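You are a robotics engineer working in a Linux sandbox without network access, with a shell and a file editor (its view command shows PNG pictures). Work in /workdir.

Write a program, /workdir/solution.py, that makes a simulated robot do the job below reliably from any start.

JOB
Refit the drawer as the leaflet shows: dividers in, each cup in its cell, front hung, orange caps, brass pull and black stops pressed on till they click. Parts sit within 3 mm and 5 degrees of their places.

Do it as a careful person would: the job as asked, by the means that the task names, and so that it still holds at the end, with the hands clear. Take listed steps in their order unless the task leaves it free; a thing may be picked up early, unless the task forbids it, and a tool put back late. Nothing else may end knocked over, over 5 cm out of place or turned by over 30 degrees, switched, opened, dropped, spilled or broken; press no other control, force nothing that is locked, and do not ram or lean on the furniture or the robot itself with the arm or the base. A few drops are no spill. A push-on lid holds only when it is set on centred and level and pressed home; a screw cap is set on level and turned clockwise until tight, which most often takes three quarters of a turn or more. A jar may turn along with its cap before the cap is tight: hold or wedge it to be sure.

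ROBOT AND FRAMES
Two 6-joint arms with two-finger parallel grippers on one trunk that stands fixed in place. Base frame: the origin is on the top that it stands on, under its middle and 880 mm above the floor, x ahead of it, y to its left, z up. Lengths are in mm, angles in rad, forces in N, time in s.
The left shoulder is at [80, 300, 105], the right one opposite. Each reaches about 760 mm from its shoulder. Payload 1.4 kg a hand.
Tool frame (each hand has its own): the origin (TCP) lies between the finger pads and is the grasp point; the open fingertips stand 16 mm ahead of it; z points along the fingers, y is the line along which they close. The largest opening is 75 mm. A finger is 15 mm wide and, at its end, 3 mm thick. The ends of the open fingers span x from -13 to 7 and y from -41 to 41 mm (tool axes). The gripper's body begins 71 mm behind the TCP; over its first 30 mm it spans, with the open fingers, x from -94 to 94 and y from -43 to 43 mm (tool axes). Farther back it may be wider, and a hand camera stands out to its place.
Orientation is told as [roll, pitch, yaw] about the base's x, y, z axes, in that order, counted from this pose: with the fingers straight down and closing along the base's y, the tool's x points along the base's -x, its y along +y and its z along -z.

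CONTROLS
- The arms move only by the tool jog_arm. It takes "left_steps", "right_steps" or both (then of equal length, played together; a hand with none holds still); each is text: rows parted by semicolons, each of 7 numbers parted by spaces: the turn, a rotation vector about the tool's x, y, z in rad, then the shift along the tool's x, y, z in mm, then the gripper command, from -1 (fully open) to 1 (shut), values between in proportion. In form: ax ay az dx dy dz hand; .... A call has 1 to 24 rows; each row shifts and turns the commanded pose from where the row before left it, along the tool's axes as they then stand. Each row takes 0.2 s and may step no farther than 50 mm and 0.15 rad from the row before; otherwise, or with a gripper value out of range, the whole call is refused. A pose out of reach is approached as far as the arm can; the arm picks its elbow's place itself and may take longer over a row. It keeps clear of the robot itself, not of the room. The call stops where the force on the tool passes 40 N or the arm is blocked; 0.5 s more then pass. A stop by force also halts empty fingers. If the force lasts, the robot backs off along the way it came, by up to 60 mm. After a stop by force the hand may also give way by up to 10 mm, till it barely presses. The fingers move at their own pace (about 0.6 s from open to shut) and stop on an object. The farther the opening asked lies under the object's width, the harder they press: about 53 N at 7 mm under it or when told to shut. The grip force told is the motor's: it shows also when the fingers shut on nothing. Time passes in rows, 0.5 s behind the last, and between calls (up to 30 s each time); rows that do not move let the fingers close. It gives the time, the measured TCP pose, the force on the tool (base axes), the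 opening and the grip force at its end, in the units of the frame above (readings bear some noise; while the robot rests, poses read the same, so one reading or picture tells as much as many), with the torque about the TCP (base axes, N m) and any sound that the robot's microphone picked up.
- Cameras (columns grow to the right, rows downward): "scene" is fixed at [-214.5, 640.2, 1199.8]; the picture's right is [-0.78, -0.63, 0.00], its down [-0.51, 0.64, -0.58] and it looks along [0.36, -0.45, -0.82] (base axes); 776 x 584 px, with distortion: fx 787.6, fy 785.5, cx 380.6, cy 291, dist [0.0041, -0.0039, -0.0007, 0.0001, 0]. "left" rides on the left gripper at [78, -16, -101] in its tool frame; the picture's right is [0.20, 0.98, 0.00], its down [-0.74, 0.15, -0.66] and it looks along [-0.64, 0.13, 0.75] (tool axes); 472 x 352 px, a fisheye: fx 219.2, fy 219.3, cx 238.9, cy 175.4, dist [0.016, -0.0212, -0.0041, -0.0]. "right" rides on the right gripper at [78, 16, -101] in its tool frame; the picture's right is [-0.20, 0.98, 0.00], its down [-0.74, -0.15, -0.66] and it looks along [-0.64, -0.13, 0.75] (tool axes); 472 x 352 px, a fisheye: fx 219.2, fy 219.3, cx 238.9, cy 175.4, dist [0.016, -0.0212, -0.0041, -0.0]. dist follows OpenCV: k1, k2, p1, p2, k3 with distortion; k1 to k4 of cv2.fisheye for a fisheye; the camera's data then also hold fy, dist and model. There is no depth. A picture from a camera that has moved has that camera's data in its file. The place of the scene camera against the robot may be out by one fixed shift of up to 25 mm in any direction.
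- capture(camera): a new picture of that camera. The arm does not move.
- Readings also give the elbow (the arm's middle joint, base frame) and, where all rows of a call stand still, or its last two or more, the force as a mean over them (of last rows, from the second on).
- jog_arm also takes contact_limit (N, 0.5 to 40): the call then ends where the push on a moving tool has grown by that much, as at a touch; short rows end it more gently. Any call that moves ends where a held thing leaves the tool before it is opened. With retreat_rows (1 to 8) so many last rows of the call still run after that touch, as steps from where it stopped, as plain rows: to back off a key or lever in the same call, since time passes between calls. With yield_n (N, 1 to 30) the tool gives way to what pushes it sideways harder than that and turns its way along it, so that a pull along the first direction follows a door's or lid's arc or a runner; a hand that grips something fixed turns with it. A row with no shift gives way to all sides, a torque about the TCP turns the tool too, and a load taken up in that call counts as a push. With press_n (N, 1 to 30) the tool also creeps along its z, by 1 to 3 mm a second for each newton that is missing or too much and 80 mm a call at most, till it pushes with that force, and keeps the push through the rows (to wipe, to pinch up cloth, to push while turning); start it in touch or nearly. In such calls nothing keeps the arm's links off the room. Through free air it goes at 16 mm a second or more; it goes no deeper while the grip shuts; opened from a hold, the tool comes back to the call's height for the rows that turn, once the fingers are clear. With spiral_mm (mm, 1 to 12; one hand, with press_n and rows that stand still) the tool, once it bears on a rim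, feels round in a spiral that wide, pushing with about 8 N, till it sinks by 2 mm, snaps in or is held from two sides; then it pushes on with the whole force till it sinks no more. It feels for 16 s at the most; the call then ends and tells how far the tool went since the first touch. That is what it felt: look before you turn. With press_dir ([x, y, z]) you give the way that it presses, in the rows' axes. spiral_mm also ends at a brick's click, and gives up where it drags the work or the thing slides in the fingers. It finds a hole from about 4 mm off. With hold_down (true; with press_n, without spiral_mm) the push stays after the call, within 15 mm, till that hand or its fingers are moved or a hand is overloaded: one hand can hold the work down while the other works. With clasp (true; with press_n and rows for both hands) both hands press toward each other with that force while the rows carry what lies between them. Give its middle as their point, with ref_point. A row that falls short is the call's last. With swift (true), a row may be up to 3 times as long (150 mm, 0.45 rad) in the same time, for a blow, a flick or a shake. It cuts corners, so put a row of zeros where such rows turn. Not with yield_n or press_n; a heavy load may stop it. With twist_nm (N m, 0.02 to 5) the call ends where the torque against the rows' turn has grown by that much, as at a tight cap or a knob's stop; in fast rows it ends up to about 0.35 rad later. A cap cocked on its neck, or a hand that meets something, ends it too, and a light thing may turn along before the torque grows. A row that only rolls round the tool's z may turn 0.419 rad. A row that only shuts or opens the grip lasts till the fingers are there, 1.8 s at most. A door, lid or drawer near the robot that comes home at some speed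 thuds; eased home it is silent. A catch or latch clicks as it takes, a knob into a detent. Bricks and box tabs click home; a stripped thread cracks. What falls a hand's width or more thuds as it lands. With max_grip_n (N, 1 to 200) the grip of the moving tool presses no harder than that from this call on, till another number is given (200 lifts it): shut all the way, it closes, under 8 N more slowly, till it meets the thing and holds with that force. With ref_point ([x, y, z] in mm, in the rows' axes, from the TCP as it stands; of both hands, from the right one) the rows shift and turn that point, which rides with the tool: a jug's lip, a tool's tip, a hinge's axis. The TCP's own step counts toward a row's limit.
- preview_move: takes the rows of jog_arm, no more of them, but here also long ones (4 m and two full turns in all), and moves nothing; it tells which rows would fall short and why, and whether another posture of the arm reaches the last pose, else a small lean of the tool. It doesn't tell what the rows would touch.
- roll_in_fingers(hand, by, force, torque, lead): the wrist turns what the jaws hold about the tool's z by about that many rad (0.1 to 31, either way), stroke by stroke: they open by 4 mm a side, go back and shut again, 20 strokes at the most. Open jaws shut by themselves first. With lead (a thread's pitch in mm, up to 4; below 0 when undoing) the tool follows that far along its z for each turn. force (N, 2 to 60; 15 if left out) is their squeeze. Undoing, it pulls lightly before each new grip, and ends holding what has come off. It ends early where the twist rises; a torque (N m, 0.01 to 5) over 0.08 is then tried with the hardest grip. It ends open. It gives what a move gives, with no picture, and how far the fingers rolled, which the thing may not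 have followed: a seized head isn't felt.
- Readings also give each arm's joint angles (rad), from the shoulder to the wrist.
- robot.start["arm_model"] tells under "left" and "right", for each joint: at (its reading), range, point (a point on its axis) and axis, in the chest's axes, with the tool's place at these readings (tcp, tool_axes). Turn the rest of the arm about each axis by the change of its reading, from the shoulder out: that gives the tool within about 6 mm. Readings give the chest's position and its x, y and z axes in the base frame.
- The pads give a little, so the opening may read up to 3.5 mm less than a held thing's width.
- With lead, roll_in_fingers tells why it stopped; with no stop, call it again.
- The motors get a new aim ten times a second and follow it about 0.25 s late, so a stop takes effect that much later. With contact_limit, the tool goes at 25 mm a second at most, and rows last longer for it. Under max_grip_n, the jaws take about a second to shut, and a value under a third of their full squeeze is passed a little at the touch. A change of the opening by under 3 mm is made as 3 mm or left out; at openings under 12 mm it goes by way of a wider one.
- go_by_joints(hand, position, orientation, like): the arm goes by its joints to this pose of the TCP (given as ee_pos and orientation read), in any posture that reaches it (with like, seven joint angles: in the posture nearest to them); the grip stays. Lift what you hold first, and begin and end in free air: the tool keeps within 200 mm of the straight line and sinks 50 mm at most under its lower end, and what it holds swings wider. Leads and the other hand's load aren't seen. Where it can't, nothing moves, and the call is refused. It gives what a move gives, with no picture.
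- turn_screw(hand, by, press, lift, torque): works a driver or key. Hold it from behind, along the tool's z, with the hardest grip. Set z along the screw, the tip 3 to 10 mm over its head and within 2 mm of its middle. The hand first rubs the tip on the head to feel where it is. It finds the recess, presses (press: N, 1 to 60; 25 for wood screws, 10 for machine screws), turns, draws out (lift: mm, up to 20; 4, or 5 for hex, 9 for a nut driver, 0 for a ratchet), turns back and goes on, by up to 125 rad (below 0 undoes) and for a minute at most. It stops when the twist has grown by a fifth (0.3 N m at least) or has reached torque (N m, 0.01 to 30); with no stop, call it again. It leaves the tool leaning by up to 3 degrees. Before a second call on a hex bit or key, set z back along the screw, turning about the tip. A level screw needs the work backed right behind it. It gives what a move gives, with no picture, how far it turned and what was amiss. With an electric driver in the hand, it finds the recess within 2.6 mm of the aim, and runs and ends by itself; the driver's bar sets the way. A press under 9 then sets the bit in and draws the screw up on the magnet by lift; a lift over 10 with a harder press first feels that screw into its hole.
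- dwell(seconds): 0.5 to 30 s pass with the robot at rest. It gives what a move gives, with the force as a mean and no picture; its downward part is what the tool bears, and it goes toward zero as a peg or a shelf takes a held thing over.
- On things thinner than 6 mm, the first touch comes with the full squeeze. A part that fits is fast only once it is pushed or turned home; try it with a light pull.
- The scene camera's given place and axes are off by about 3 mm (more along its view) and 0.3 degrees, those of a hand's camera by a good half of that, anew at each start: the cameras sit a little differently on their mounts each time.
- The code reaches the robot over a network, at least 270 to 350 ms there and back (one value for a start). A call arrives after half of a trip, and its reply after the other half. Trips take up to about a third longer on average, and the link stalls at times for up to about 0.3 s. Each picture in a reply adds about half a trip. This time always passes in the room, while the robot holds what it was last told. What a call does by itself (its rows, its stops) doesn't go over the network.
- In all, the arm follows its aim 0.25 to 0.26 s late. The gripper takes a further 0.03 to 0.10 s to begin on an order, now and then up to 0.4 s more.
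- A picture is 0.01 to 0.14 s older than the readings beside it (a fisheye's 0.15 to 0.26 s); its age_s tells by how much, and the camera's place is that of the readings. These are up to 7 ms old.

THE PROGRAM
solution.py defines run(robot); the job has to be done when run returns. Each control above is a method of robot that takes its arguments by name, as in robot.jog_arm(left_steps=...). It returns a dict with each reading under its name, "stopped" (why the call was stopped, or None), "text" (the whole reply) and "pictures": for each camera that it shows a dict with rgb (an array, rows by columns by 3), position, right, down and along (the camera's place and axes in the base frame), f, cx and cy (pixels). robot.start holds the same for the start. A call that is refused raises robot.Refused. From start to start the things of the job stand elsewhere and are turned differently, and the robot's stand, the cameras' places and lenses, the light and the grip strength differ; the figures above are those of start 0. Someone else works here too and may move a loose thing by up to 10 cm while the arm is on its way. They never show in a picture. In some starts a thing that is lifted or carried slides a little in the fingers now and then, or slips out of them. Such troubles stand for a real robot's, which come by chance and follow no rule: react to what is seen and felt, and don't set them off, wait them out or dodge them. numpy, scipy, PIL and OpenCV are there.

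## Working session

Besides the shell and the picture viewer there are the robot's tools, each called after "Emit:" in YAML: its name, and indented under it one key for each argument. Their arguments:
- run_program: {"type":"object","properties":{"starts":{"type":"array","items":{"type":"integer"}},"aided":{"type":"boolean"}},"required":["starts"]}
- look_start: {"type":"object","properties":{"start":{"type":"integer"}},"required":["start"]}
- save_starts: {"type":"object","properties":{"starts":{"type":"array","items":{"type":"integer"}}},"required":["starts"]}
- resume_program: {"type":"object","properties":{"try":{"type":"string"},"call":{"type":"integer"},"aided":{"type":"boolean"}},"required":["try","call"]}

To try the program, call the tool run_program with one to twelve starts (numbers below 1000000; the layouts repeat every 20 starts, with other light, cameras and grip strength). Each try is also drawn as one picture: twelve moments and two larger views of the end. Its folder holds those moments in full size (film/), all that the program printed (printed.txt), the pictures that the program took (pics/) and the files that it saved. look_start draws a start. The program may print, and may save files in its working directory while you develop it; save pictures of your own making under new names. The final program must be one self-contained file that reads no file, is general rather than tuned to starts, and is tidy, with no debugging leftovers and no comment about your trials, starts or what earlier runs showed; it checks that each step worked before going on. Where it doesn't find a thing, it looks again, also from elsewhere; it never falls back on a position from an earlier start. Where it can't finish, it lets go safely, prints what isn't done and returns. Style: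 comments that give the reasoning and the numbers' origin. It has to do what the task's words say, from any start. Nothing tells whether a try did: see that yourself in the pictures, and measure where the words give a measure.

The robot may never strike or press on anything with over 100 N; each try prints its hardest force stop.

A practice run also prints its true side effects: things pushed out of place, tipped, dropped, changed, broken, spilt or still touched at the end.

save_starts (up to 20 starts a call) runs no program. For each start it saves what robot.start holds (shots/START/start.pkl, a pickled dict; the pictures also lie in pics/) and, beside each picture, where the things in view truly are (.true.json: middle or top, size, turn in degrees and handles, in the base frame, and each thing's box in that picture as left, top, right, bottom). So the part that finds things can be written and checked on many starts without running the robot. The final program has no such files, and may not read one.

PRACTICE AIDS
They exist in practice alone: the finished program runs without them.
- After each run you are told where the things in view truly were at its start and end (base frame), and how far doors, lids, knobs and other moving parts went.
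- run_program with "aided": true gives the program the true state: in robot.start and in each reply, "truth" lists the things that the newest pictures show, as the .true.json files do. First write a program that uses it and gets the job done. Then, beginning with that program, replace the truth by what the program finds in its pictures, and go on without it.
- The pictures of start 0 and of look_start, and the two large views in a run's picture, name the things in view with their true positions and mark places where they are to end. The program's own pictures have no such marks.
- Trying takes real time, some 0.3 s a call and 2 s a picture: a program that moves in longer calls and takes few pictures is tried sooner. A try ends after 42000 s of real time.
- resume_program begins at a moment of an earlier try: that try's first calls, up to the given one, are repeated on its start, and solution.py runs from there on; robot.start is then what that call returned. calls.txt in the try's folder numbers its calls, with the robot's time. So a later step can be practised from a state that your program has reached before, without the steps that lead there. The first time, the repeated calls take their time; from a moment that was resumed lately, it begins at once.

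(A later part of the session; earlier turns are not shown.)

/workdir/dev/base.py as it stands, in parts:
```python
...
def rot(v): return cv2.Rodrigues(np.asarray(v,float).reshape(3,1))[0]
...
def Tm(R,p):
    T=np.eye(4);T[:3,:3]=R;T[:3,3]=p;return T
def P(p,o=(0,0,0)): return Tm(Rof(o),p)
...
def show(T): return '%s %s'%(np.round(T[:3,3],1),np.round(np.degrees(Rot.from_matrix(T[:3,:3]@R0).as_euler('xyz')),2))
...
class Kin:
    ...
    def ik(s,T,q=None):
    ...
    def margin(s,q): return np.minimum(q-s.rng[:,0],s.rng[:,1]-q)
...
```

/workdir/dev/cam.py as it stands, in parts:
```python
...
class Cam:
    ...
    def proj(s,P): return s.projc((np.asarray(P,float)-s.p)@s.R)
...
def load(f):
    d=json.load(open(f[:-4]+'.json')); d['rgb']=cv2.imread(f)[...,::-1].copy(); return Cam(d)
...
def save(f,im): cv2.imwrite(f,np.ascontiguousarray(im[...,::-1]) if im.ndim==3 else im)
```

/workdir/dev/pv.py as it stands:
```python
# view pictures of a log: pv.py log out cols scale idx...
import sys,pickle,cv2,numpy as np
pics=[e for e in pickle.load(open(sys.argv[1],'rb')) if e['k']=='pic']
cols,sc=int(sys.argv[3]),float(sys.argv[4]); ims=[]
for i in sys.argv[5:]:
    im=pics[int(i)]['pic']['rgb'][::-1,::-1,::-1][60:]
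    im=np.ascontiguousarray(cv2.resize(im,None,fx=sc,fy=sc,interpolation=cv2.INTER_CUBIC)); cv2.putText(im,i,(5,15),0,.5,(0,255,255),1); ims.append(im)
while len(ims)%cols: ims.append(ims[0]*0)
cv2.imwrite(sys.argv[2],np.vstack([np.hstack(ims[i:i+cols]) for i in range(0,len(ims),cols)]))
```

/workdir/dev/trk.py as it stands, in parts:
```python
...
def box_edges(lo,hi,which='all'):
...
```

View /workdir/start0/pics/000_scene.png

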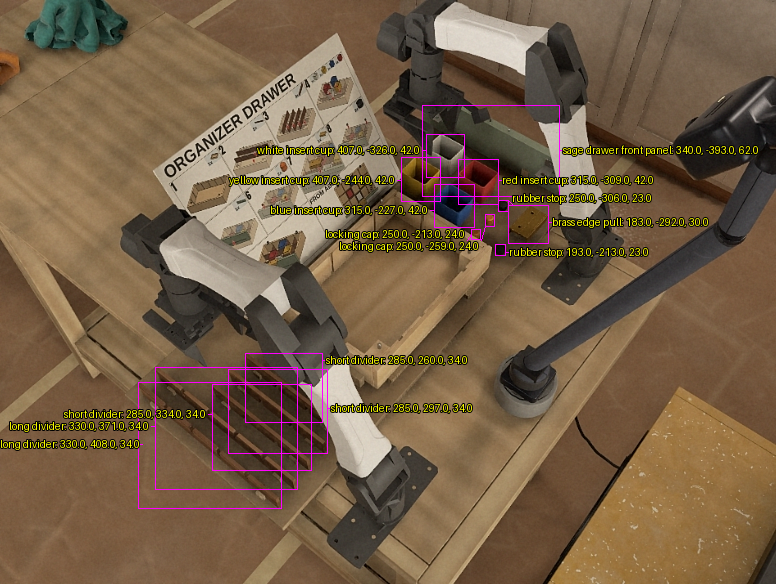

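```bash
cd /workdir; python3 - <<'E'
import pickle
for f in ['runs/005_start0','runs/005_start1','runs/006_start2']:
    L=pickle.load(open(f+'/log.pkl','rb'))
    pics=[e for e in L if e['k']=='pic']
    print(f,len(pics))
    for i,e in enumerate(pics):
        h=e['h'];print(i,h[0],[round(v) for v in e['r'][h+'_ee_pos']],[round(v,2) for v in e['r'][h+'_orientation']],end=' | ')
    print()
L=pickle.load(open('runs/005_start0/log.pkl','rb'))
e=[e for e in L if e['k']=='jog'][3]
print(e['r'].keys()); print(e['r']['text'])
e=[e for e in L if e['k']=='pic'][3]
print({k:v for k,v in e['pic'].items() if k!='rgb'})
E
ls runs runs/005_start0
```

```text
runs/005_start0 65
0 l [334, 294, 136] [-0.01, 0.01, -0.0] | 1 l [300, 250, 110] [-0.0, 0.02, -0.01] | 2 l [256, 326, 102] [0.0, 0.26, 0.01] | 3 l [324, 398, 100] [0.01, 0.02, 0.01] | 4 l [335, 333, 128] [0.01, 0.0, -1.48] | 5 l [305, 332, 129] [0.0, -0.01, 1.47] | 6 l [298, 262, 149] [0.0, -0.01, -1.18] | 7 l [293, 177, 138] [-0.02, 0.0, -1.55] | 8 l [297, 102, 140] [0.0, -0.01, -1.58] | 9 l [300, 21, 138] [0.0, -0.02, -1.58] | 10 l [299, -29, 136] [0.0, -0.18, -1.57] | 11 l [252, -3, 132] [-0.01, -0.01, -1.58] | 12 l [200, 2, 132] [-0.01, 0.02, -1.58] | 13 l [197, 121, 130] [-0.01, 0.01, -1.57] | 14 l [201, 120, 129] [0.01, 0.01, -0.03] | 15 l [229, 127, 118] [0.01, 0.28, 0.0] | 16 l [225, 5, 133] [-0.01, 0.11, -0.02] | 17 l [276, -2, 137] [-0.02, 0.0, 0.0] | 18 l [278, 88, 131] [0.01, 0.02, 0.01] | 19 l [328, 89, 135] [-0.01, -0.01, 0.0] | 20 l [368, 119, 132] [-0.01, -0.01, 0.01] | 21 l [363, 4, 138] [0.0, -0.23, -0.02] | 22 l [277, -88, 141] [-0.02, -0.29, -0.01] | 23 l [331, 4, 72] [0.03, 0.01, 0.01] | 24 l [298, 70, 72] [0.02, 0.01, 0.0] | 25 l [302, 73, 72] [-0.01, 0.02, -1.55] | 26 l [299, 71, 140] [0.01, -0.01, -1.03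] | 27 l [300, 100, 138] [0.02, -0.01, 0.97] | 28 l [300, 130, 138] [0.01, -0.01, 1.27] | 29 l [325, 294, 139] [0.01, 0.0, 0.01] | 30 l [326, 294, 139] [0.0, -0.0, -0.0] | 31 l [326, 294, 140] [0.01, -0.0, -0.0] | 32 l [326, 294, 140] [0.0, -0.0, -0.0] | 33 r [334, -293, 148] [0.01, 0.0, 0.0] | 34 r [250, -280, 121] [0.01, 0.02, 0.0] | 35 r [200, -279, 92] [0.01, 0.02, 0.0] | 36 r [179, -291, 77] [-0.01, 0.29, 0.0] | 37 r [199, -259, 72] [0.02, 0.01, 1.18] | 38 r [188, -263, 71] [0.01, 0.01, 0.79] | 39 r [205, -256, 147] [0.01, -0.01, 0.77] | 40 r [272, -196, 149] [0.01, 0.01, 0.41] | 41 r [231, -97, 150] [0.01, 0.01, 0.41] | 42 r [176, -12, 144] [0.01, 0.01, 0.41] | 43 r [252, -82, 147] [0.01, 0.0, 1.95] | 44 r [231, -40, 151] [0.0, -0.06, 1.97] | 45 r [286, -154, 150] [0.01, -0.01, 1.96] | 46 r [280, -117, 149] [0.0, -0.01, 2.86] | 47 r [142, -119, 152] [-0.0, -0.01, 2.54] | 48 r [56, -102, 145] [-0.0, -0.01, 2.89] | 49 r [52, -102, 144] [0.01, -0.01, 2.89] | 50 r [51, -102, 143] [0.01, -0.0, 2.89] | 51 r [2, -188, 142] [-0.01, -0.01, 2.9] | 52 r [31, -193, 144] [-0.01, -0.01, 2.88] | 53 r [34, -202, 140] [0.0, 0.03, 1.34] | 54 r [46, -175, 129] [-0.03, 0.24, 1.31] | 55 r [6, -141, 140] [-0.02, 0.14, 1.34] | 56 r [89, -149, 141] [-0.02, 0.11, 1.31] | 57 r [137, -80, 127] [-0.02, 0.13, 1.32] | 58 r [80, -124, 139] [-0.03, 0.11, 1.33] | 59 r [77, -137, 83] [-0.04, 0.14, 1.32] | 60 r [80, -128, 139] [-0.04, 0.12, 1.32] | 61 r [300, -152, 155] [-0.03, 0.1, 1.31] | 62 r [300, -152, 155] [-0.03, 0.1, 1.32] | 63 r [300, -153, 155] [-0.02, 0.11, 1.32] | 64 r [300, -153, 155] [-0.02, 0.11, 1.32] | 
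runs/005_start1 65
0 l [336, 294, 139] [-0.01, -0.0, -0.0] | 1 l [300, 252, 110] [-0.01, 0.02, -0.01] | 2 l [258, 328, 103] [0.0, 0.26, 0.01] | 3 l [323, 397, 101] [0.01, 0.02, 0.01] | 4 l [336, 332, 129] [0.01, 0.0, -1.48] | 5 l [306, 331, 130] [-0.01, -0.01, 1.48] | 6 l [298, 262, 148] [0.0, 0.0, -1.18] | 7 l [294, 176, 140] [-0.02, 0.01, -1.56] | 8 l [298, 102, 141] [-0.0, -0.01, -1.58] | 9 l [300, 22, 137] [0.0, -0.01, -1.58] | 10 l [298, -30, 134] [0.0, -0.18, -1.57] | 11 l [252, -6, 130] [-0.01, -0.01, -1.58] | 12 l [200, 0, 131] [-0.02, 0.02, -1.58] | 13 l [197, 119, 132] [-0.01, 0.01, -1.57] | 14 l [200, 117, 130] [0.01, 0.01, -0.02] | 15 l [230, 126, 118] [0.02, 0.28, 0.01] | 16 l [226, 3, 132] [-0.0, 0.11, -0.01] | 17 l [276, -1, 137] [-0.01, 0.0, 0.0] | 18 l [279, 87, 133] [0.01, 0.02, 0.0] | 19 l [328, 88, 135] [-0.01, -0.01, 0.01] | 20 l [367, 118, 132] [-0.01, -0.01, 0.01] | 21 l [362, 5, 138] [0.0, -0.23, -0.02] | 22 l [278, -88, 140] [-0.01, -0.29, -0.01] | 23 l [330, 3, 72] [0.04, 0.01, 0.02] | 24 l [299, 71, 72] [0.03, 0.01, 0.01] | 25 l [301, 73, 71] [-0.01, 0.02, -1.55] | 26 l [299, 71, 140] [0.01, -0.01, -1.03] | 27 l [300, 100, 137] [0.02, -0.01, 0.97] | 28 l [300, 130, 139] [0.01, -0.01, 1.28] | 29 l [324, 292, 140] [0.01, 0.01, 0.01] | 30 l [324, 294, 140] [0.01, 0.01, 0.0] | 31 l [324, 294, 140] [0.01, 0.01, -0.0] | 32 l [325, 294, 140] [0.01, 0.01, -0.0] | 33 r [334, -294, 148] [0.01, -0.0, -0.0] | 34 r [249, -280, 121] [0.01, 0.02, 0.0] | 35 r [200, -281, 92] [0.01, 0.01, 0.0] | 36 r [179, -290, 77] [-0.0, 0.29, -0.0] | 37 r [199, -259, 72] [0.01, -0.0, 1.18] | 38 r [190, -262, 72] [0.01, -0.01, 0.79] | 39 r [205, -254, 147] [0.01, -0.01, 0.77] | 40 r [271, -197, 149] [0.01, 0.01, 0.41] | 41 r [231, -98, 149] [0.01, 0.01, 0.41] | 42 r [177, -11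, 146] [0.01, -0.0, 0.41] | 43 r [252, -82, 148] [0.01, 0.0, 1.95] | 44 r [230, -38, 150] [0.0, -0.06, 1.98] | 45 r [284, -156, 149] [0.01, -0.01, 1.95] | 46 r [281, -117, 150] [-0.01, -0.01, 2.86] | 47 r [144, -120, 150] [-0.01, -0.01, 2.54] | 48 r [55, -103, 144] [-0.0, -0.01, 2.9] | 49 r [50, -103, 142] [0.01, -0.0, 2.9] | 50 r [50, -103, 142] [0.01, -0.0, 2.9] | 51 r [2, -186, 142] [-0.01, -0.01, 2.91] | 52 r [34, -192, 144] [-0.01, -0.02, 2.88] | 53 r [39, -201, 141] [0.0, 0.01, 1.34] | 54 r [50, -175, 129] [-0.03, 0.24, 1.31] | 55 r [11, -141, 139] [-0.02, 0.14, 1.35] | 56 r [94, -149, 142] [-0.02, 0.11, 1.31] | 57 r [141, -82, 126] [-0.02, 0.13, 1.31] | 58 r [85, -127, 139] [-0.03, 0.11, 1.33] | 59 r [82, -141, 80] [-0.04, 0.14, 1.33] | 60 r [84, -131, 137] [-0.03, 0.12, 1.33] | 61 r [302, -154, 154] [-0.02, 0.1, 1.31] | 62 r [303, -154, 155] [-0.02, 0.11, 1.32] | 63 r [303, -154, 155] [-0.02, 0.11, 1.32] | 64 r [303, -154, 155] [-0.02, 0.11, 1.32] | 
runs/006_start2 32
0 r [335, -293, 150] [0.01, 0.0, 0.0] | 1 r [248, -280, 122] [0.01, 0.02, 0.0] | 2 r [206, -280, 94] [0.01, 0.02, 0.0] | 3 r [184, -290, 78] [-0.0, 0.29, -0.0] | 4 r [224, -258, 76] [0.02, 0.0, 1.18] | 5 r [258, -278, 148] [0.0, -0.0, 0.02] | 6 r [264, -280, 150] [0.01, -0.0, -1.18] | 7 r [235, -372, 149] [0.0, -0.01, -1.58] | 8 r [333, -371, 148] [-0.01, 0.0, -1.56] | 9 r [438, -354, 146] [0.01, -0.01, -1.56] | 10 r [342, -389, 146] [0.0, 0.02, -0.01] | 11 r [394, -392, 150] [-0.01, -0.07, 0.0] | 12 r [260, -389, 149] [0.01, 0.01, -0.0] | 13 r [333, -390, 149] [0.01, -0.01, 1.55] | 14 r [303, -258, 148] [0.02, -0.0, 1.22] | 15 r [292, -173, 137] [0.02, 0.0, 1.55] | 16 r [298, -100, 140] [0.0, -0.02, 1.58] | 17 r [298, -19, 136] [0.0, -0.02, 1.58] | 18 r [199, 2, 134] [0.02, 0.02, 1.58] | 19 r [198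, -119, 131] [0.01, 0.01, 1.56] | 20 r [201, -119, 130] [-0.0, 0.01, 0.03] | 21 r [230, -127, 117] [-0.01, 0.28, -0.01] | 22 r [276, 0, 137] [0.02, 0.01, 0.02] | 23 r [276, -88, 134] [-0.01, 0.03, -0.01] | 24 r [368, -119, 133] [0.01, -0.01, -0.01] | 25 r [299, -71, 133] [-0.01, 0.02, 0.01] | 26 r [299, -70, 77] [-0.0, 0.02, 0.01] | 27 r [301, -68, 132] [0.0, 0.01, 0.01] | 28 r [334, -294, 148] [-0.01, 0.01, -0.02] | 29 r [333, -294, 147] [-0.01, 0.01, -0.01] | 30 r [333, -294, 147] [-0.01, 0.01, -0.0] | 31 r [333, -294, 147] [-0.01, 0.01, -0.01] | 
dict_keys(['stopped', 'text', 'clock', 'left_ee_pos', 'left_orientation', 'left_contact_force', 'left_torque', 'left_opening', 'left_grip_force', 'left_joint angles', 'left_elbow', 'right_ee_pos', 'right_orientation', 'right_contact_force', 'right_torque', 'right_opening', 'right_grip_force', 'right_joint angles', 'right_elbow', "left joints allow a turn about the tool's z of", 'chest position', 'chest axes', 'truth', 'pictures'])
clock: 8.3
left_ee_pos: [323.8, 398.0, 100.5]
left_orientation: [0.006, 0.016, 0.007]
left_contact_force: [-1.9, -1.7, -1.1]
left_torque: [0.03, 0.02, 0.01]
left_opening: 74.9
left_grip_force: 0.2
left_joint angles: [-0.304, 0.209, 0.0, 1.693, 1.251, 1.581, -0.298]
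left_elbow: [132.0, 322.1, 362.9]
right_ee_pos: [398.6, -293.5, 125.1]
right_orientation: [0.014, 0.007, 0.0]
right_contact_force: [-0.1, -0.7, -0.2]
right_torque: [0.01, 0.0, -0.01]
right_opening: 74.9
right_grip_force: 0.1
right_joint angles: [0.01, 0.443, 0.0, 1.285, 1.422, 1.557, 0.012]
right_elbow: [193.1, -299.1, 344.0]
left joints allow a turn about the tool's z of: [1.745, -2.443]
chest position: [0.1, 0.1, 105.2]
chest axes: [[1.0, 0.0, 0.0], [0.0, 1.0, 0.0], [0.0, 0.0, 1.0]]
{'position': array([248.4, 381.3, 203.7]), 'right': array([-0.2047,  0.9788,  0.0075]), 'down': array([0.7467, 0.1512, 0.6477]), 'along': array([ 0.6329,  0.1382, -0.7618]), 'f': 219.2, 'cx': 238.9, 'cy': 175.4, 'fy': 219.3, 'dist': array([ 0.016 , -0.0212, -0.0041, -0.    ]), 'model': 'fisheye', 'age_s': 0.231}
runs:
002_start1
003_start1
004_start1
005_start0
005_start1
006_start2
007_start0
008_start1

runs/005_start0:
calls.txt
film
film.png
log.pkl
pics
printed.txt
solution.py
```

```bash
cd /workdir; python3 dev/pv.py runs/005_start0/log.pkl v/a.png 3 1.3 0 3 4 8 17 25; python3 dev/pv.py runs/006_start2/log.pkl v/b.png 3 1.3 1 2 3 4 6 10
```

```text
(no output)
```

View /workdir/v/a.png

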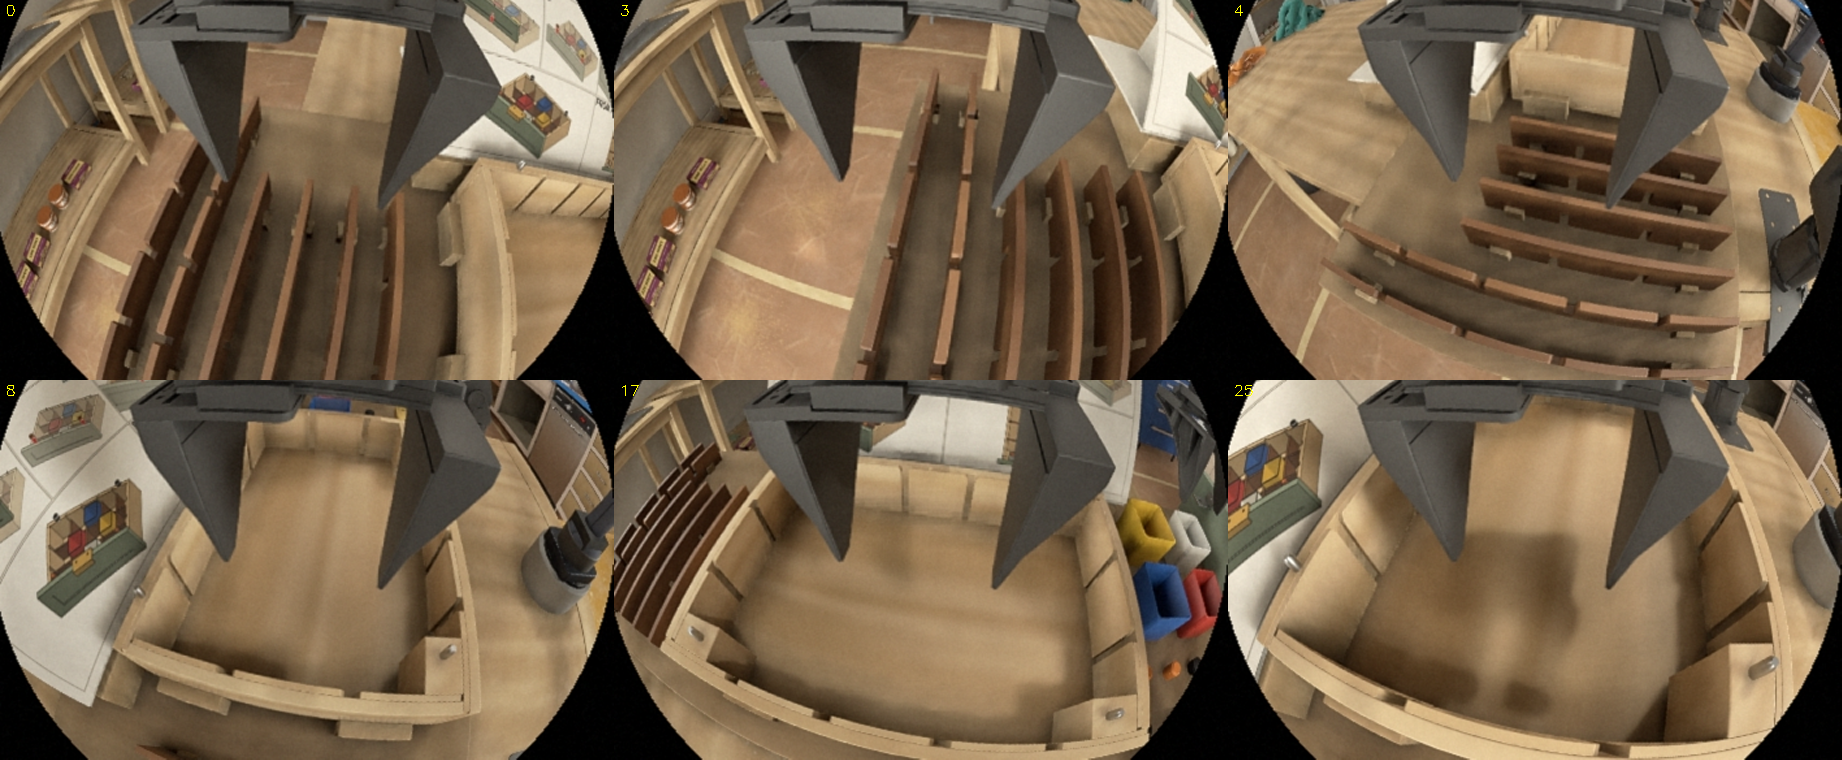

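View /workdir/v/b.png

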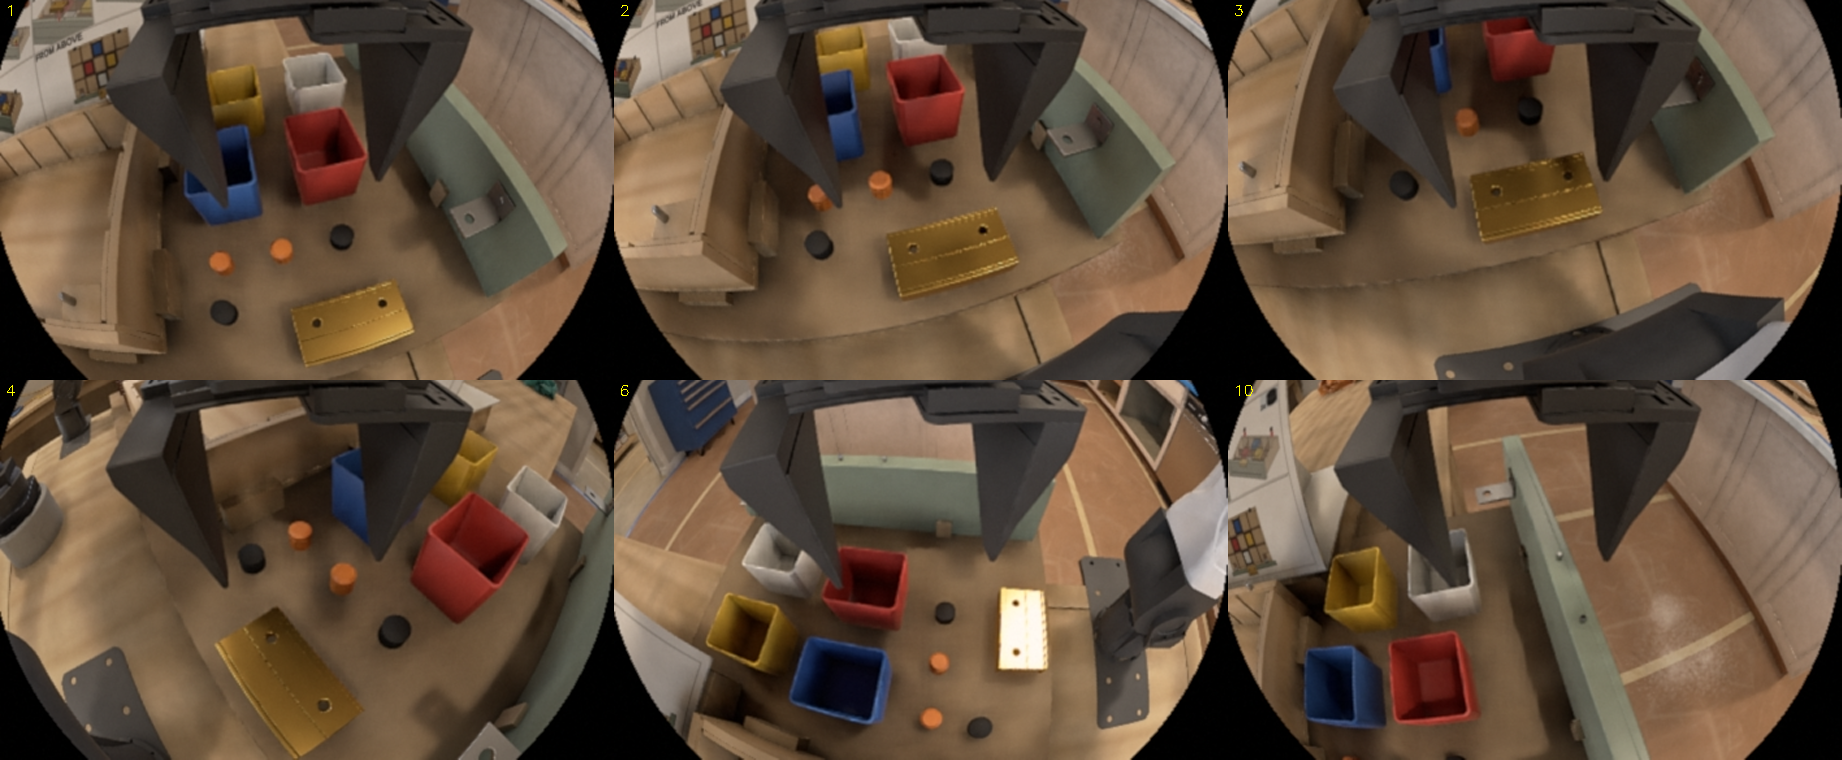

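```bash
cd /workdir; cat > dev/t.py <<'E'
from mdl import *
V,p=pickle.load(open('dev/V.pkl','rb')); print(p)
d=pickle.load(open('shots/1/start.pkl','rb')); K={h:Kin(d['arm_model'][h]) for h in ('left','right')}
print(K['left'].rng, K['left'].ax, K['left'].pt)
L=pickle.load(open('runs/005_start1/log.pkl','rb'))
es=[e for e in L if e['k']=='jog'][:30]
print(np.array([K['left'].ik(P(e['r']['left_ee_pos'],e['r']['left_orientation']),np.array(e['r']['left_joint angles'])[J])-np.array(e['r']['left_joint angles'])[J] for e in es]).std(0)*1000)
print(np.array([K['left'].ik(P(e['r']['left_ee_pos'],e['r']['left_orientation']),np.array(e['r']['left_joint angles'])[J])-np.array(e['r']['left_joint angles'])[J] for e in es]).mean(0)*1000)
k=K['left']
for x in (297,270,250):
  for t in (0,10,20,25,30,35):
    print(x,t,[k.margin(k.ik(P([x,-90,z],[0,-np.radians(t),0])))[3].round(2) for z in (56,90,112,125,140)])
print([e['r']['left_opening'] for e in L if e['k']=='pic'][28:33])
E
python3 dev/t.py; python3 dev/pv.py runs/005_start0/log.pkl v/a.png 3 1.3 30 31 32 12 41 42
```

```text
{'top': np.float64(85.71375552561678), 'floor': np.float64(30.05956261192658), 'ix': np.float64(99.97692111903311), 'iy': np.float64(149.94220407576756), 'gw': np.float64(3.2994668253508697), 'gx': np.float64(34.048860686349244), 'gy1': np.float64(29.986482443516223), 'gy2': np.float64(90.01226584921747), 'ltop': np.float64(85.76932714814822), 'bx': np.float64(24.930674159054927), 'by': np.float64(35.92468802251739), 'btop': np.float64(85.32379825724098), 'pt': np.float64(100.73835520985132), 'py0': np.float64(-419.4682668835256), 'py1': np.float64(-401.58427471770983)}
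[[-2.583  3.019]
 [-1.536  2.059]
 [ 0.035  3.054]
 [-1.536  1.536]
 [ 0.035  3.107]
 [-2.059  2.059]] [[ 0.     0.    -1.   ]
 [ 0.011  1.     0.   ]
 [ 0.011  1.     0.   ]
 [ 0.011  1.     0.   ]
 [ 1.    -0.011 -0.005]
 [ 0.005  0.01   1.   ]] [[ 60.  300.   64.1]
 [ 80.  299.8 105. ]
 [189.9 298.5 345.1]
 [441.8 295.8 357.5]
 [480.9 295.3 283.3]
 [441.2 295.4 248.2]]
[0.658 0.997 1.207 0.99  0.858 1.141]
[-0.035  0.298 -0.301  0.08  -0.072 -0.047]
297 0 [np.float64(0.08), np.float64(-0.13), np.float64(nan), np.float64(nan), np.float64(nan)]
297 10 [np.float64(0.27), np.float64(0.12), np.float64(-0.0), np.float64(-0.1), np.float64(nan)]
297 20 [np.float64(0.43), np.float64(0.29), np.float64(0.19), np.float64(0.13), np.float64(0.04)]
297 25 [np.float64(0.51), np.float64(0.37), np.float64(0.28), np.float64(0.22), np.float64(0.14)]
297 30 [np.float64(0.58), np.float64(0.45), np.float64(0.36), np.float64(0.3), np.float64(0.23)]
297 35 [np.float64(0.65), np.float64(0.52), np.float64(0.44), np.float64(0.38), np.float64(0.32)]
270 0 [np.float64(0.16), np.float64(0.0), np.float64(-0.14), np.float64(-0.29), np.float64(nan)]
270 10 [np.float64(0.31), np.float64(0.17), np.float64(0.07), np.float64(-0.01), np.float64(-0.11)]
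270 20 [np.float64(0.45), np.float64(0.31), np.float64(0.22), np.float64(0.16), np.float64(0.08)]
270 25 [np.float64(0.51), np.float64(0.38), np.float64(0.29), np.float64(0.23), np.float64(0.16)]
270 30 [np.float64(0.57), np.float64(0.44), np.float64(0.35), np.float64(0.3), np.float64(0.23)]
270 35 [np.float64(0.63), np.float64(0.5), np.float64(0.42), np.float64(0.36), np.float64(0.3)]
250 0 [np.float64(0.2), np.float64(0.06), np.float64(-0.06), np.float64(-0.14), np.float64(-0.28)]
250 10 [np.float64(0.33), np.float64(0.2), np.float64(0.1), np.float64(0.03), np.float64(-0.05)]
250 20 [np.float64(0.45), np.float64(0.32), np.float64(0.23), np.float64(0.17), np.float64(0.1)]
250 25 [np.float64(0.51), np.float64(0.38), np.float64(0.29), np.float64(0.23), np.float64(0.16)]
250 30 [np.float64(0.56), np.float64(0.43), np.float64(0.34), np.float64(0.29), np.float64(0.22)]
250 35 [np.float64(0.61), np.float64(0.48), np.float64(0.4), np.float64(0.34), np.float64(0.28)]
[74.9, 74.9, 0.0, 38.1, 74.9]
```

View /workdir/v/a.png

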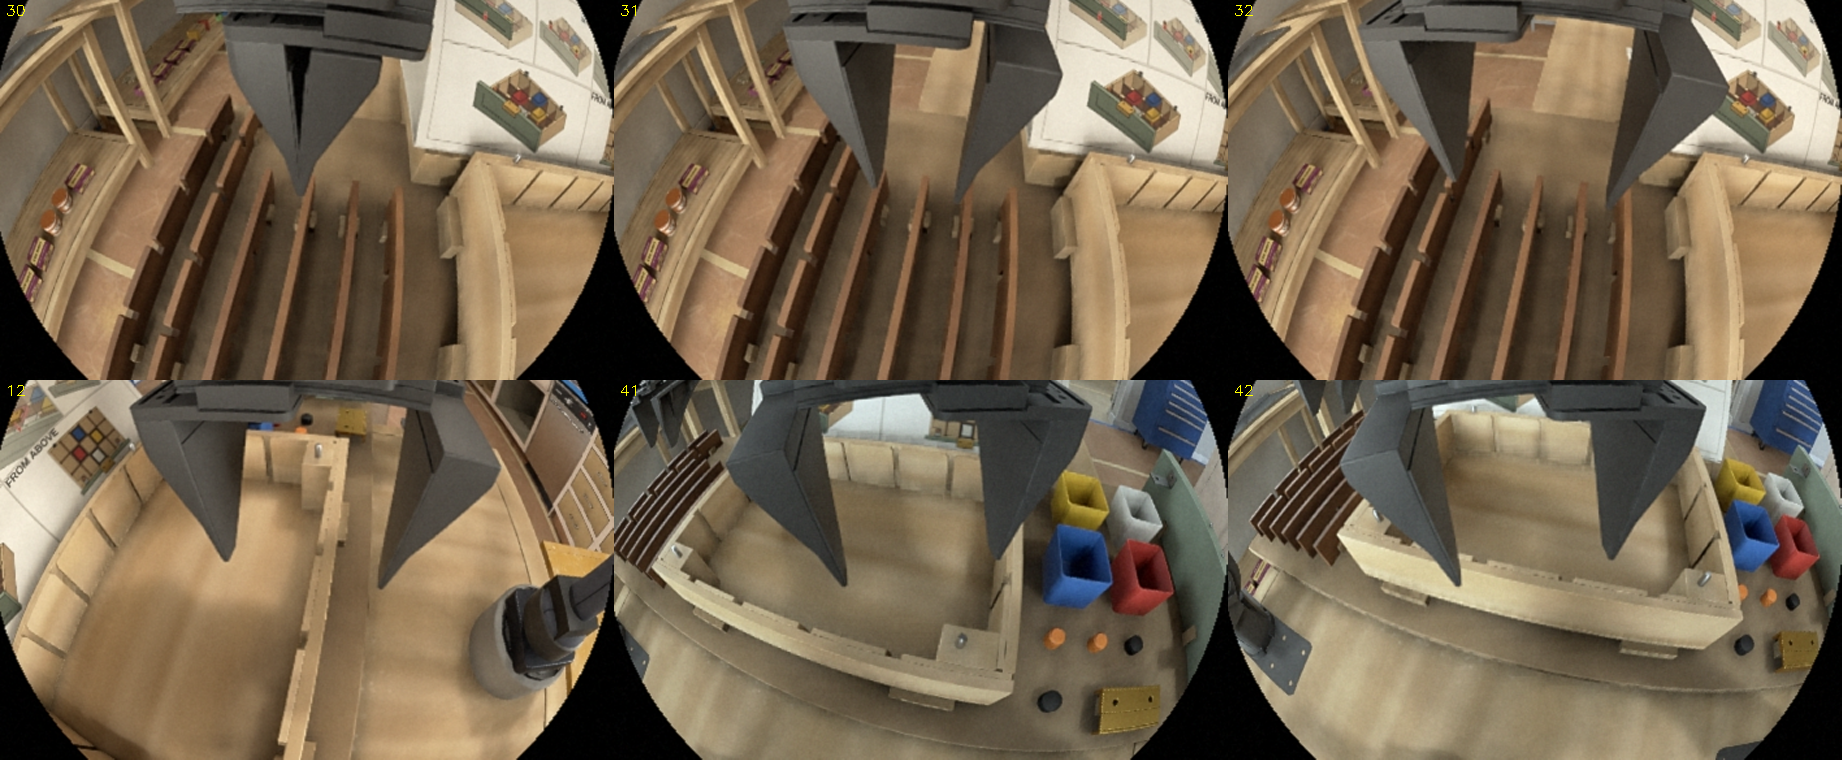

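```bash
cd /workdir; cat > dev/t.py <<'E'
from mdl import *
V,p=pickle.load(open('dev/V.pkl','rb'))
c=V[12]
for u in ((470,260),(520,318),(565,290),(490,215)):
    uv=np.array([471-u[0]/1.3,351-60-u[1]/1.3]); print(c.hit(uv,0))
pr=pickle.load(open('runs/006_start2/prev.pkl','rb')); print(type(pr),len(pr)); 
for e in pr[:3]: print(e)
E
python3 dev/t.py; cat dev/exp3.py | head -60; python3 dev/kinfit.py
```

```text
[ 23.295 -53.502   0.   ]
[-45.812   6.969   0.   ]
[-136.714  -24.604    0.   ]
[ -10.56 -113.82    0.  ]
<class 'list'> 400
(array([ 0.085, -0.196,  1.837,  1.503,  1.572, -0.342]), array([[  -0.91 ,   -0.414,   -0.002,  235.725],
       [  -0.414,    0.91 ,   -0.001, -300.   ],
       [   0.002,    0.   ,   -1.   ,  166.477],
       [   0.   ,    0.   ,    0.   ,    1.   ]]), 'every row is in reach')
(array([-0.31 , -0.493,  2.6  ,  0.806,  1.004, -1.161]), array([[  -0.499,   -0.795,    0.346,  241.463],
       [  -0.653,    0.607,    0.453, -300.   ],
       [  -0.57 ,   -0.   ,   -0.821,   30.206],
       [   0.   ,    0.   ,    0.   ,    1.   ]]), 'every row is in reach')
(array([ 0.055, -0.451,  2.222,  1.146,  1.822,  0.827]), array([[  -0.657,    0.718,    0.229,  242.213],
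       [   0.678,    0.696,   -0.236, -300.   ],
       [  -0.329,    0.   ,   -0.944,  108.926],
       [   0.   ,    0.   ,    0.   ,    1.   ]]), 'every row is in reach')
RP=[([330,-294,150],[0,0,0]),([250,-280,120],[0,0,0]),([205,-280,90],[0,0,0]),([185,-292,80],[0,.3,0]),([225,-260,75],[0,0,1.2]),([260,-280,150],[0,0,0.]),([260,-280,150],[0,0,-1.2]),([230,-370,150],[0,0,-1.57]),([340,-370,150],[0,0,-1.57]),([440,-350,145],[0,0,-1.57]),([340,-390,150],[0,0,0]),([400,-390,150],[0,-.08,0]),([260,-390,150],[0,0,0]),([340,-390,150],[0,0,1.57]),
 ([300,-260,150],[0,0,1.2]),([300,-170,140],[0,0,1.57]),([300,-100,140],[0,0,1.57]),([300,-20,135],[0,0,1.57]),([200,0,135],[0,0,1.57]),([200,-120,130],[0,0,1.57]),([200,-120,130],[0,0,0]),([230,-125,120],[0,0.3,0]),([280,0,135],[0,0,0]),([280,-90,135],[0,0,0]),([370,-120,130],[0,0,0]),([300,-70,135],[0,0,0]),([300,-70,75],[0,0,0]),([300,-70,140],[0,0,0]),([330,-294,150],[0,0,0])]
def run(robot):
    log=[dict(k='start',r=robot.start)]
    R=A=Arm(robot,'right',log)
    for i,(p,o) in enumerate(RP):
        A.go(P(p,o),still=1); A.snap(i)
    for g in (1,0,-1):
        A.g=g; A.jog([[0]*6+[g]]*3); A.snap('g%d'%g)
    A.go(P([280,-300,150])); A.rep('here')
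    rng=np.random.default_rng(0); res=[]
    while len(res)<400:
        x=rng.uniform(130,260);z=rng.uniform(25,180);yaw=rng.uniform(-2,2);t=rng.uniform(-.8,.3)
        T=P([x,-300,z],[0,t,yaw]); q=A.K.ik(T)
        if not np.all(A.K.margin(q)>0.02): continue
        r=robot.preview_move(right_steps=txt([row(A.cmd,T,-1)])); res.append((q,T,r['text']))
        if len(res)<4: print(show(T),r['text'],list(r))
    pickle.dump(res,open('prev.pkl','wb'))
    for p,o in (([330,-250,140],[0,0,0]),([280,-300,150],[0,0,0]),([282,-300,150],[0,0,0])):
        r=robot.go_by_joints(hand='right',position=p,orientation=o,like=A.r['right_joint angles']); A.take(r); A.cmd=P(p,o); A.rep('gbj'); print(r['clock'])
        A.jog([[0]*6+[-1]]*8); A.rep('still')
    print(A.r['text'])
    pickle.dump(log,open('log.pkl','wb'))
cost 875.3498455469537 comp [0. 0. 0. 0. 0. 0.] lash [0. 0. 0. 0. 0. 0.]
cost 801.0599785249635 comp [  0.    0.4   0.5  21.9  14.6 -19.4] lash [0. 0. 0. 0. 0. 0.]
cost 545.4341613759462 comp [  0.    0.9  -0.8  16.   25.5 -11.9] lash [2.9 0.8 0.5 1.7 1.7 2.3]
0 [ -6.  -3.   9. -72. -11.  46.] [-0.1  0.9 -2.9] [-5.6  0.1  0.3] [-14.8   1.3  -3.2] [  4.1 -12.3] med [0.34 0.34 0.22] [0.7 1.3 1.3] bad [(12, 51, np.float64(18.7)), (13, 73, np.float64(8.6)), (21, 88, np.float64(6.7))]
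1 [ -3.   9.  19. -18.  -6. -23.] [ 0.6  1.5 -1.8] [-0.2  0.5  0.4] [ 1.2 -0.5 -2.3] [  4.1 -21.2] med [0.35 0.26 0.2 ] [1.  1.8 1.3] bad [(12, 54, np.float64(4.8))]
2 [ -4.  12.   3. -17. -21.  35.] [-0.2  1.2 -2.4] [3.1 1.8 2.2] [-0.7 -3.4 -3.5] [ -1.1 -25.1] med [0.49 0.47 0.21] [1.6 1.5 1.2] bad [(3, 44, np.float64(4.0)), (6, 43, np.float64(7.5)), (7, 44, np.float64(3.4)), (15, 46, np.float64(5.0)), (19, 64, np.float64(11.6))]
3 [ -8.   8.  13.  -1. -15. -51.] [ 2.4 -0.7 -1.5] [-3.6  1.7  0. ] [ 3.1  2.2 -1.7] [  4.4 -24.4] med [0.14 0.42 0.09] [1.8 0.7 0.5] bad []
4 [ -9.   0.  10. -26. -16.  17.] [0.3 2.8 1. ] [-6.5  0.3  0.3] [-4.7 -1.3 -1.8] [  2.9 -10.8] med [0.19 0.76 0.3 ] [3.4 1.2 1. ] bad [(6, 100, np.float64(2.1)), (8, 142, np.float64(3.5)), (9, 108, np.float64(2.2))]
[ 0.     2.678  4.599 -0.378 -0.089 -0.001] [0.    9.86  5.435 0.387 0.114 0.002]
```

```bash
cd /workdir; cat > dev/t.py <<'E'
from mdl import *
from collections import Counter
pr=pickle.load(open('runs/006_start2/prev.pkl','rb'))
print(Counter([e[2][:60] for e in pr]).most_common(4)); print([e[2] for e in pr if 'every' not in e[2]][:2])
bad=np.array(['every' not in e[2] for e in pr])
d=pickle.load(open('shots/1/start.pkl','rb')); K=Kin(d['arm_model']['right'])
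def joints(k,q):
    T=np.eye(4);ps=[]
    for i in range(6):
        ps.append(T[:3,:3]@k.pt[i]+T[:3,3]); r=rot(k.ax[i]*(q[i]-k.at[i])); T=T@Tm(r,k.pt[i]-r@k.pt[i])
    return np.array(ps)
def sd(p,a,b):
    t=np.clip((p-a)@(b-a)/((b-a)@(b-a)),0,1); return np.linalg.norm(p-a-t*(b-a))
F={}
for q,T,_ in pr:
    ps=joints(K,q)
    for nm,pt in dict(a=[0,0,-80],b=[0,0,-120],c=[0,0,-160],cam=[78,16,-101],d=[0,0,-40],e=[0,0,-200]).items():
        w=T[:3,:3]@pt+T[:3,3]
        F.setdefault(nm+'base',[]).append(sd(w,np.array([60,-300,0.]),np.array([60,-300,105.])))
        F.setdefault(nm+'up',[]).append(sd(w,ps[1],ps[2]))
        F.setdefault(nm+'fore',[]).append(sd(w,ps[2],ps[3]))
    F.setdefault('q3',[]).append(-q[2]*100)
rem=bad.copy(); print(bad.sum())
for it in range(4):
    best=[]
    for k,v in F.items():
        v=np.array(v); th=np.sort(v[~bad])[2]; best.append(((rem&(v<th)).sum(),k,round(th),round(v[~bad].min())))
    best.sort(reverse=True); print(best[:4]); rem&=~(np.array(F[best[0][1]])<best[0][2])
print(rem.sum())
for i in np.where(rem)[0]: print(pr[i][0],show(pr[i][1]))
E
python3 dev/t.py
```

```text
[('every row is in reach', 284), ('right hand would fall short: row 1 (row 1: the arm would mee', 116)]
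["right hand would fall short: row 1 (row 1: the arm would meet the robot's body; short by 65.0 mm and 0.262 rad; no clear posture reaches the last pose from here)", "right hand would fall short: row 1 (row 1: the arm would meet the robot's body; short by 15.0 mm and 0.052 rad; no clear posture reaches the last pose from here; it does with the tool turned by [-0.227, -0.017, -0.122] rad about the base axes)"]
116
[(np.int64(53), 'camup', 57, 47), (np.int64(51), 'cambase', 74, 66), (np.int64(49), 'bbase', 114, 97), (np.int64(46), 'aup', 81, 71)]
[(np.int64(25), 'aup', 81, 71), (np.int64(23), 'dbase', 91, 65), (np.int64(23), 'bbase', 114, 97), (np.int64(22), 'dup', 73, 50)]
[(np.int64(5), 'dup', 73, 50), (np.int64(4), 'dbase', 91, 65), (np.int64(4), 'cup', 113, 87), (np.int64(4), 'cbase', 129, 100)]
[(np.int64(4), 'cup', 113, 87), (np.int64(4), 'cbase', 129, 100), (np.int64(4), 'bup', 98, 78), (np.int64(4), 'bbase', 114, 97)]
29
[-0.136 -0.602  2.499  1.234  1.732  1.5  ] [ 182.6 -300.    55.8] [  0.    -9.26 -93.79]
[ 0.113 -0.639  2.369  1.444  1.392 -1.754] [ 174.8 -300.    91.7] [  0.   -10.4  106.81]
[ 0.479 -0.544  2.523  1.21   1.651 -1.039] [ 171.1 -300.    53.3] [-0.    5.36 87.11]
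[-0.445 -0.591  2.516  1.206  0.958 -1.552] [ 198.7 -300.    60.1] [  0.   -35.12  63.61]
[ 0.32  -0.39   2.47   1.173  1.635 -0.523] [ 163.6 -300.    49.2] [-0.    7.36 48.5 ]
[-0.055 -0.624  2.37   1.495  1.292 -1.919] [ 168.3 -300.    90.1] [ -0.   -16.92 105.94]
[-0.022 -0.717  2.512  1.177  1.351 -0.905] [ 173.1 -300.    63.1] [  0.   -15.84  51.66]
[ 0.214 -0.833  2.314  1.493  1.909  1.1  ] [ 146.2 -300.   120.5] [ -0.   -21.56 -52.44]
[-0.464 -0.94   2.405  1.361  1.076 -0.968] [ 165.3 -300.   112.7] [  0.   -33.25  33.46]
[ 0.72  -0.626  2.607  1.229  1.771 -1.24 ] [ 171.9 -300.    49. ] [  0.    12.1  112.69]
[-0.232 -0.585  2.392  1.513  1.196 -2.029] [ 165.2 -300.    83.2] [  0.   -23.66 101.01]
[-0.412 -0.545  2.608  1.111  1.532  0.866] [ 159.4 -300.    30. ] [  0.     2.88 -73.26]
[ 0.241 -0.635  2.461  1.321  1.48  -1.627] [ 180.2 -300.    70.1] [  0.    -5.21 107.  ]
[ 0.047 -0.592  2.587  1.201  1.352 -1.816] [ 178.2 -300.    32.1] [  0.   -12.89 106.39]
[ 0.08  -0.111  2.362  1.031  1.595 -0.169] [ 202.8 -300.    28.3] [ 0.    8.16 14.36]
[ 0.081 -0.77   2.31   1.479  1.4   -0.94 ] [ 143.7 -300.   116.8] [ -0.   -12.06  59.09]
[ 0.421 -0.423  2.317  1.445  1.666 -0.445] [ 144.9 -300.    99.5] [ 0.   12.56 50.18]
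[ 0.256 -0.646  2.411  1.356  1.484 -1.341] [ 171.5 -300.    83.8] [-0.   -5.1  91.54]
[-0.297 -0.595  2.353  1.377  1.576  0.721] [ 156.4 -300.    96.2] [  0.    -0.41 -58.37]
[-0.145 -0.585  2.562  1.157  1.725  1.526] [ 184.  -300.    38.2] [  0.    -8.84 -95.78]
[-0.442 -0.578  2.45   1.29   1.513  1.236] [ 179.7 -300.    73.4] [  0.     3.52 -96.18]
[ 0.082 -0.571  2.525  1.248  1.385 -1.891] [ 186.3 -300.    45.6] [  0.   -11.19 112.67]
[-0.281 -0.553  2.608  1.082  1.62   1.477] [ 188.1 -300.    26.3] [   0.     -2.85 -100.76]
[ 0.429 -0.717  2.39   1.461  1.55  -1.199] [ 150.4 -300.    97.4] [ 0.   -1.25 93.24]
[-0.15  -0.727  2.449  1.356  1.727  1.182] [ 155.8 -300.    79.5] [  0.    -9.65 -76.62]
[ 0.02  -0.649  2.614  1.064  1.821  1.141] [ 179.  -300.    31.1] [  0.   -15.68 -65.06]
[-0.129 -0.743  2.379  1.441  1.746  1.216] [ 151.  -300.    97.9] [ -0.   -10.67 -77.39]
[ 0.008 -0.767  2.418  1.347  1.361 -0.967] [ 155.9 -300.    89.9] [  0.   -14.5   56.71]
[ 0.398 -0.607  2.279  1.48   1.585 -0.96 ] [ 159.3 -300.   117.3] [ 0.    1.01 77.78]
```

```bash
cd /workdir; cat > dev/t.py <<'E'
from mdl import *
ims=[]
for s in (0,1,2,3,5,7):
    d=pickle.load(open('shots/%d/start.pkl'%s,'rb')); c=Cam(d['pictures']['scene'])
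    for h in ('left','right'):
        T=P(d[h+'_ee_pos'],d[h+'_orientation']); u0=c.proj(T[:3,:3]@[0,0,-80]+T[:3,3]); k=2.2; o=u0-70
        im=cv2.warpAffine(c.rgb,np.array([[k,0,-k*o[0]],[0,k,-k*o[1]]]),(308,308),flags=cv2.INTER_CUBIC)
        im=(255*(im/255.)**.6).astype(np.uint8)
        for a,b in box_edges([-94,-43,-101],[94,43,-71]):
            ua,ub=[tuple(np.round((c.proj(T[:3,:3]@p+T[:3,3])-o)*k).astype(int)) for p in (a,b)]; cv2.line(im,ua,ub,(255,0,0),1)
        ims.append(im)
save('v/a.png',np.vstack([np.hstack(ims[i:i+4]) for i in (0,4,8)]))
E
python3 dev/t.py
```

```text
(no output)
```

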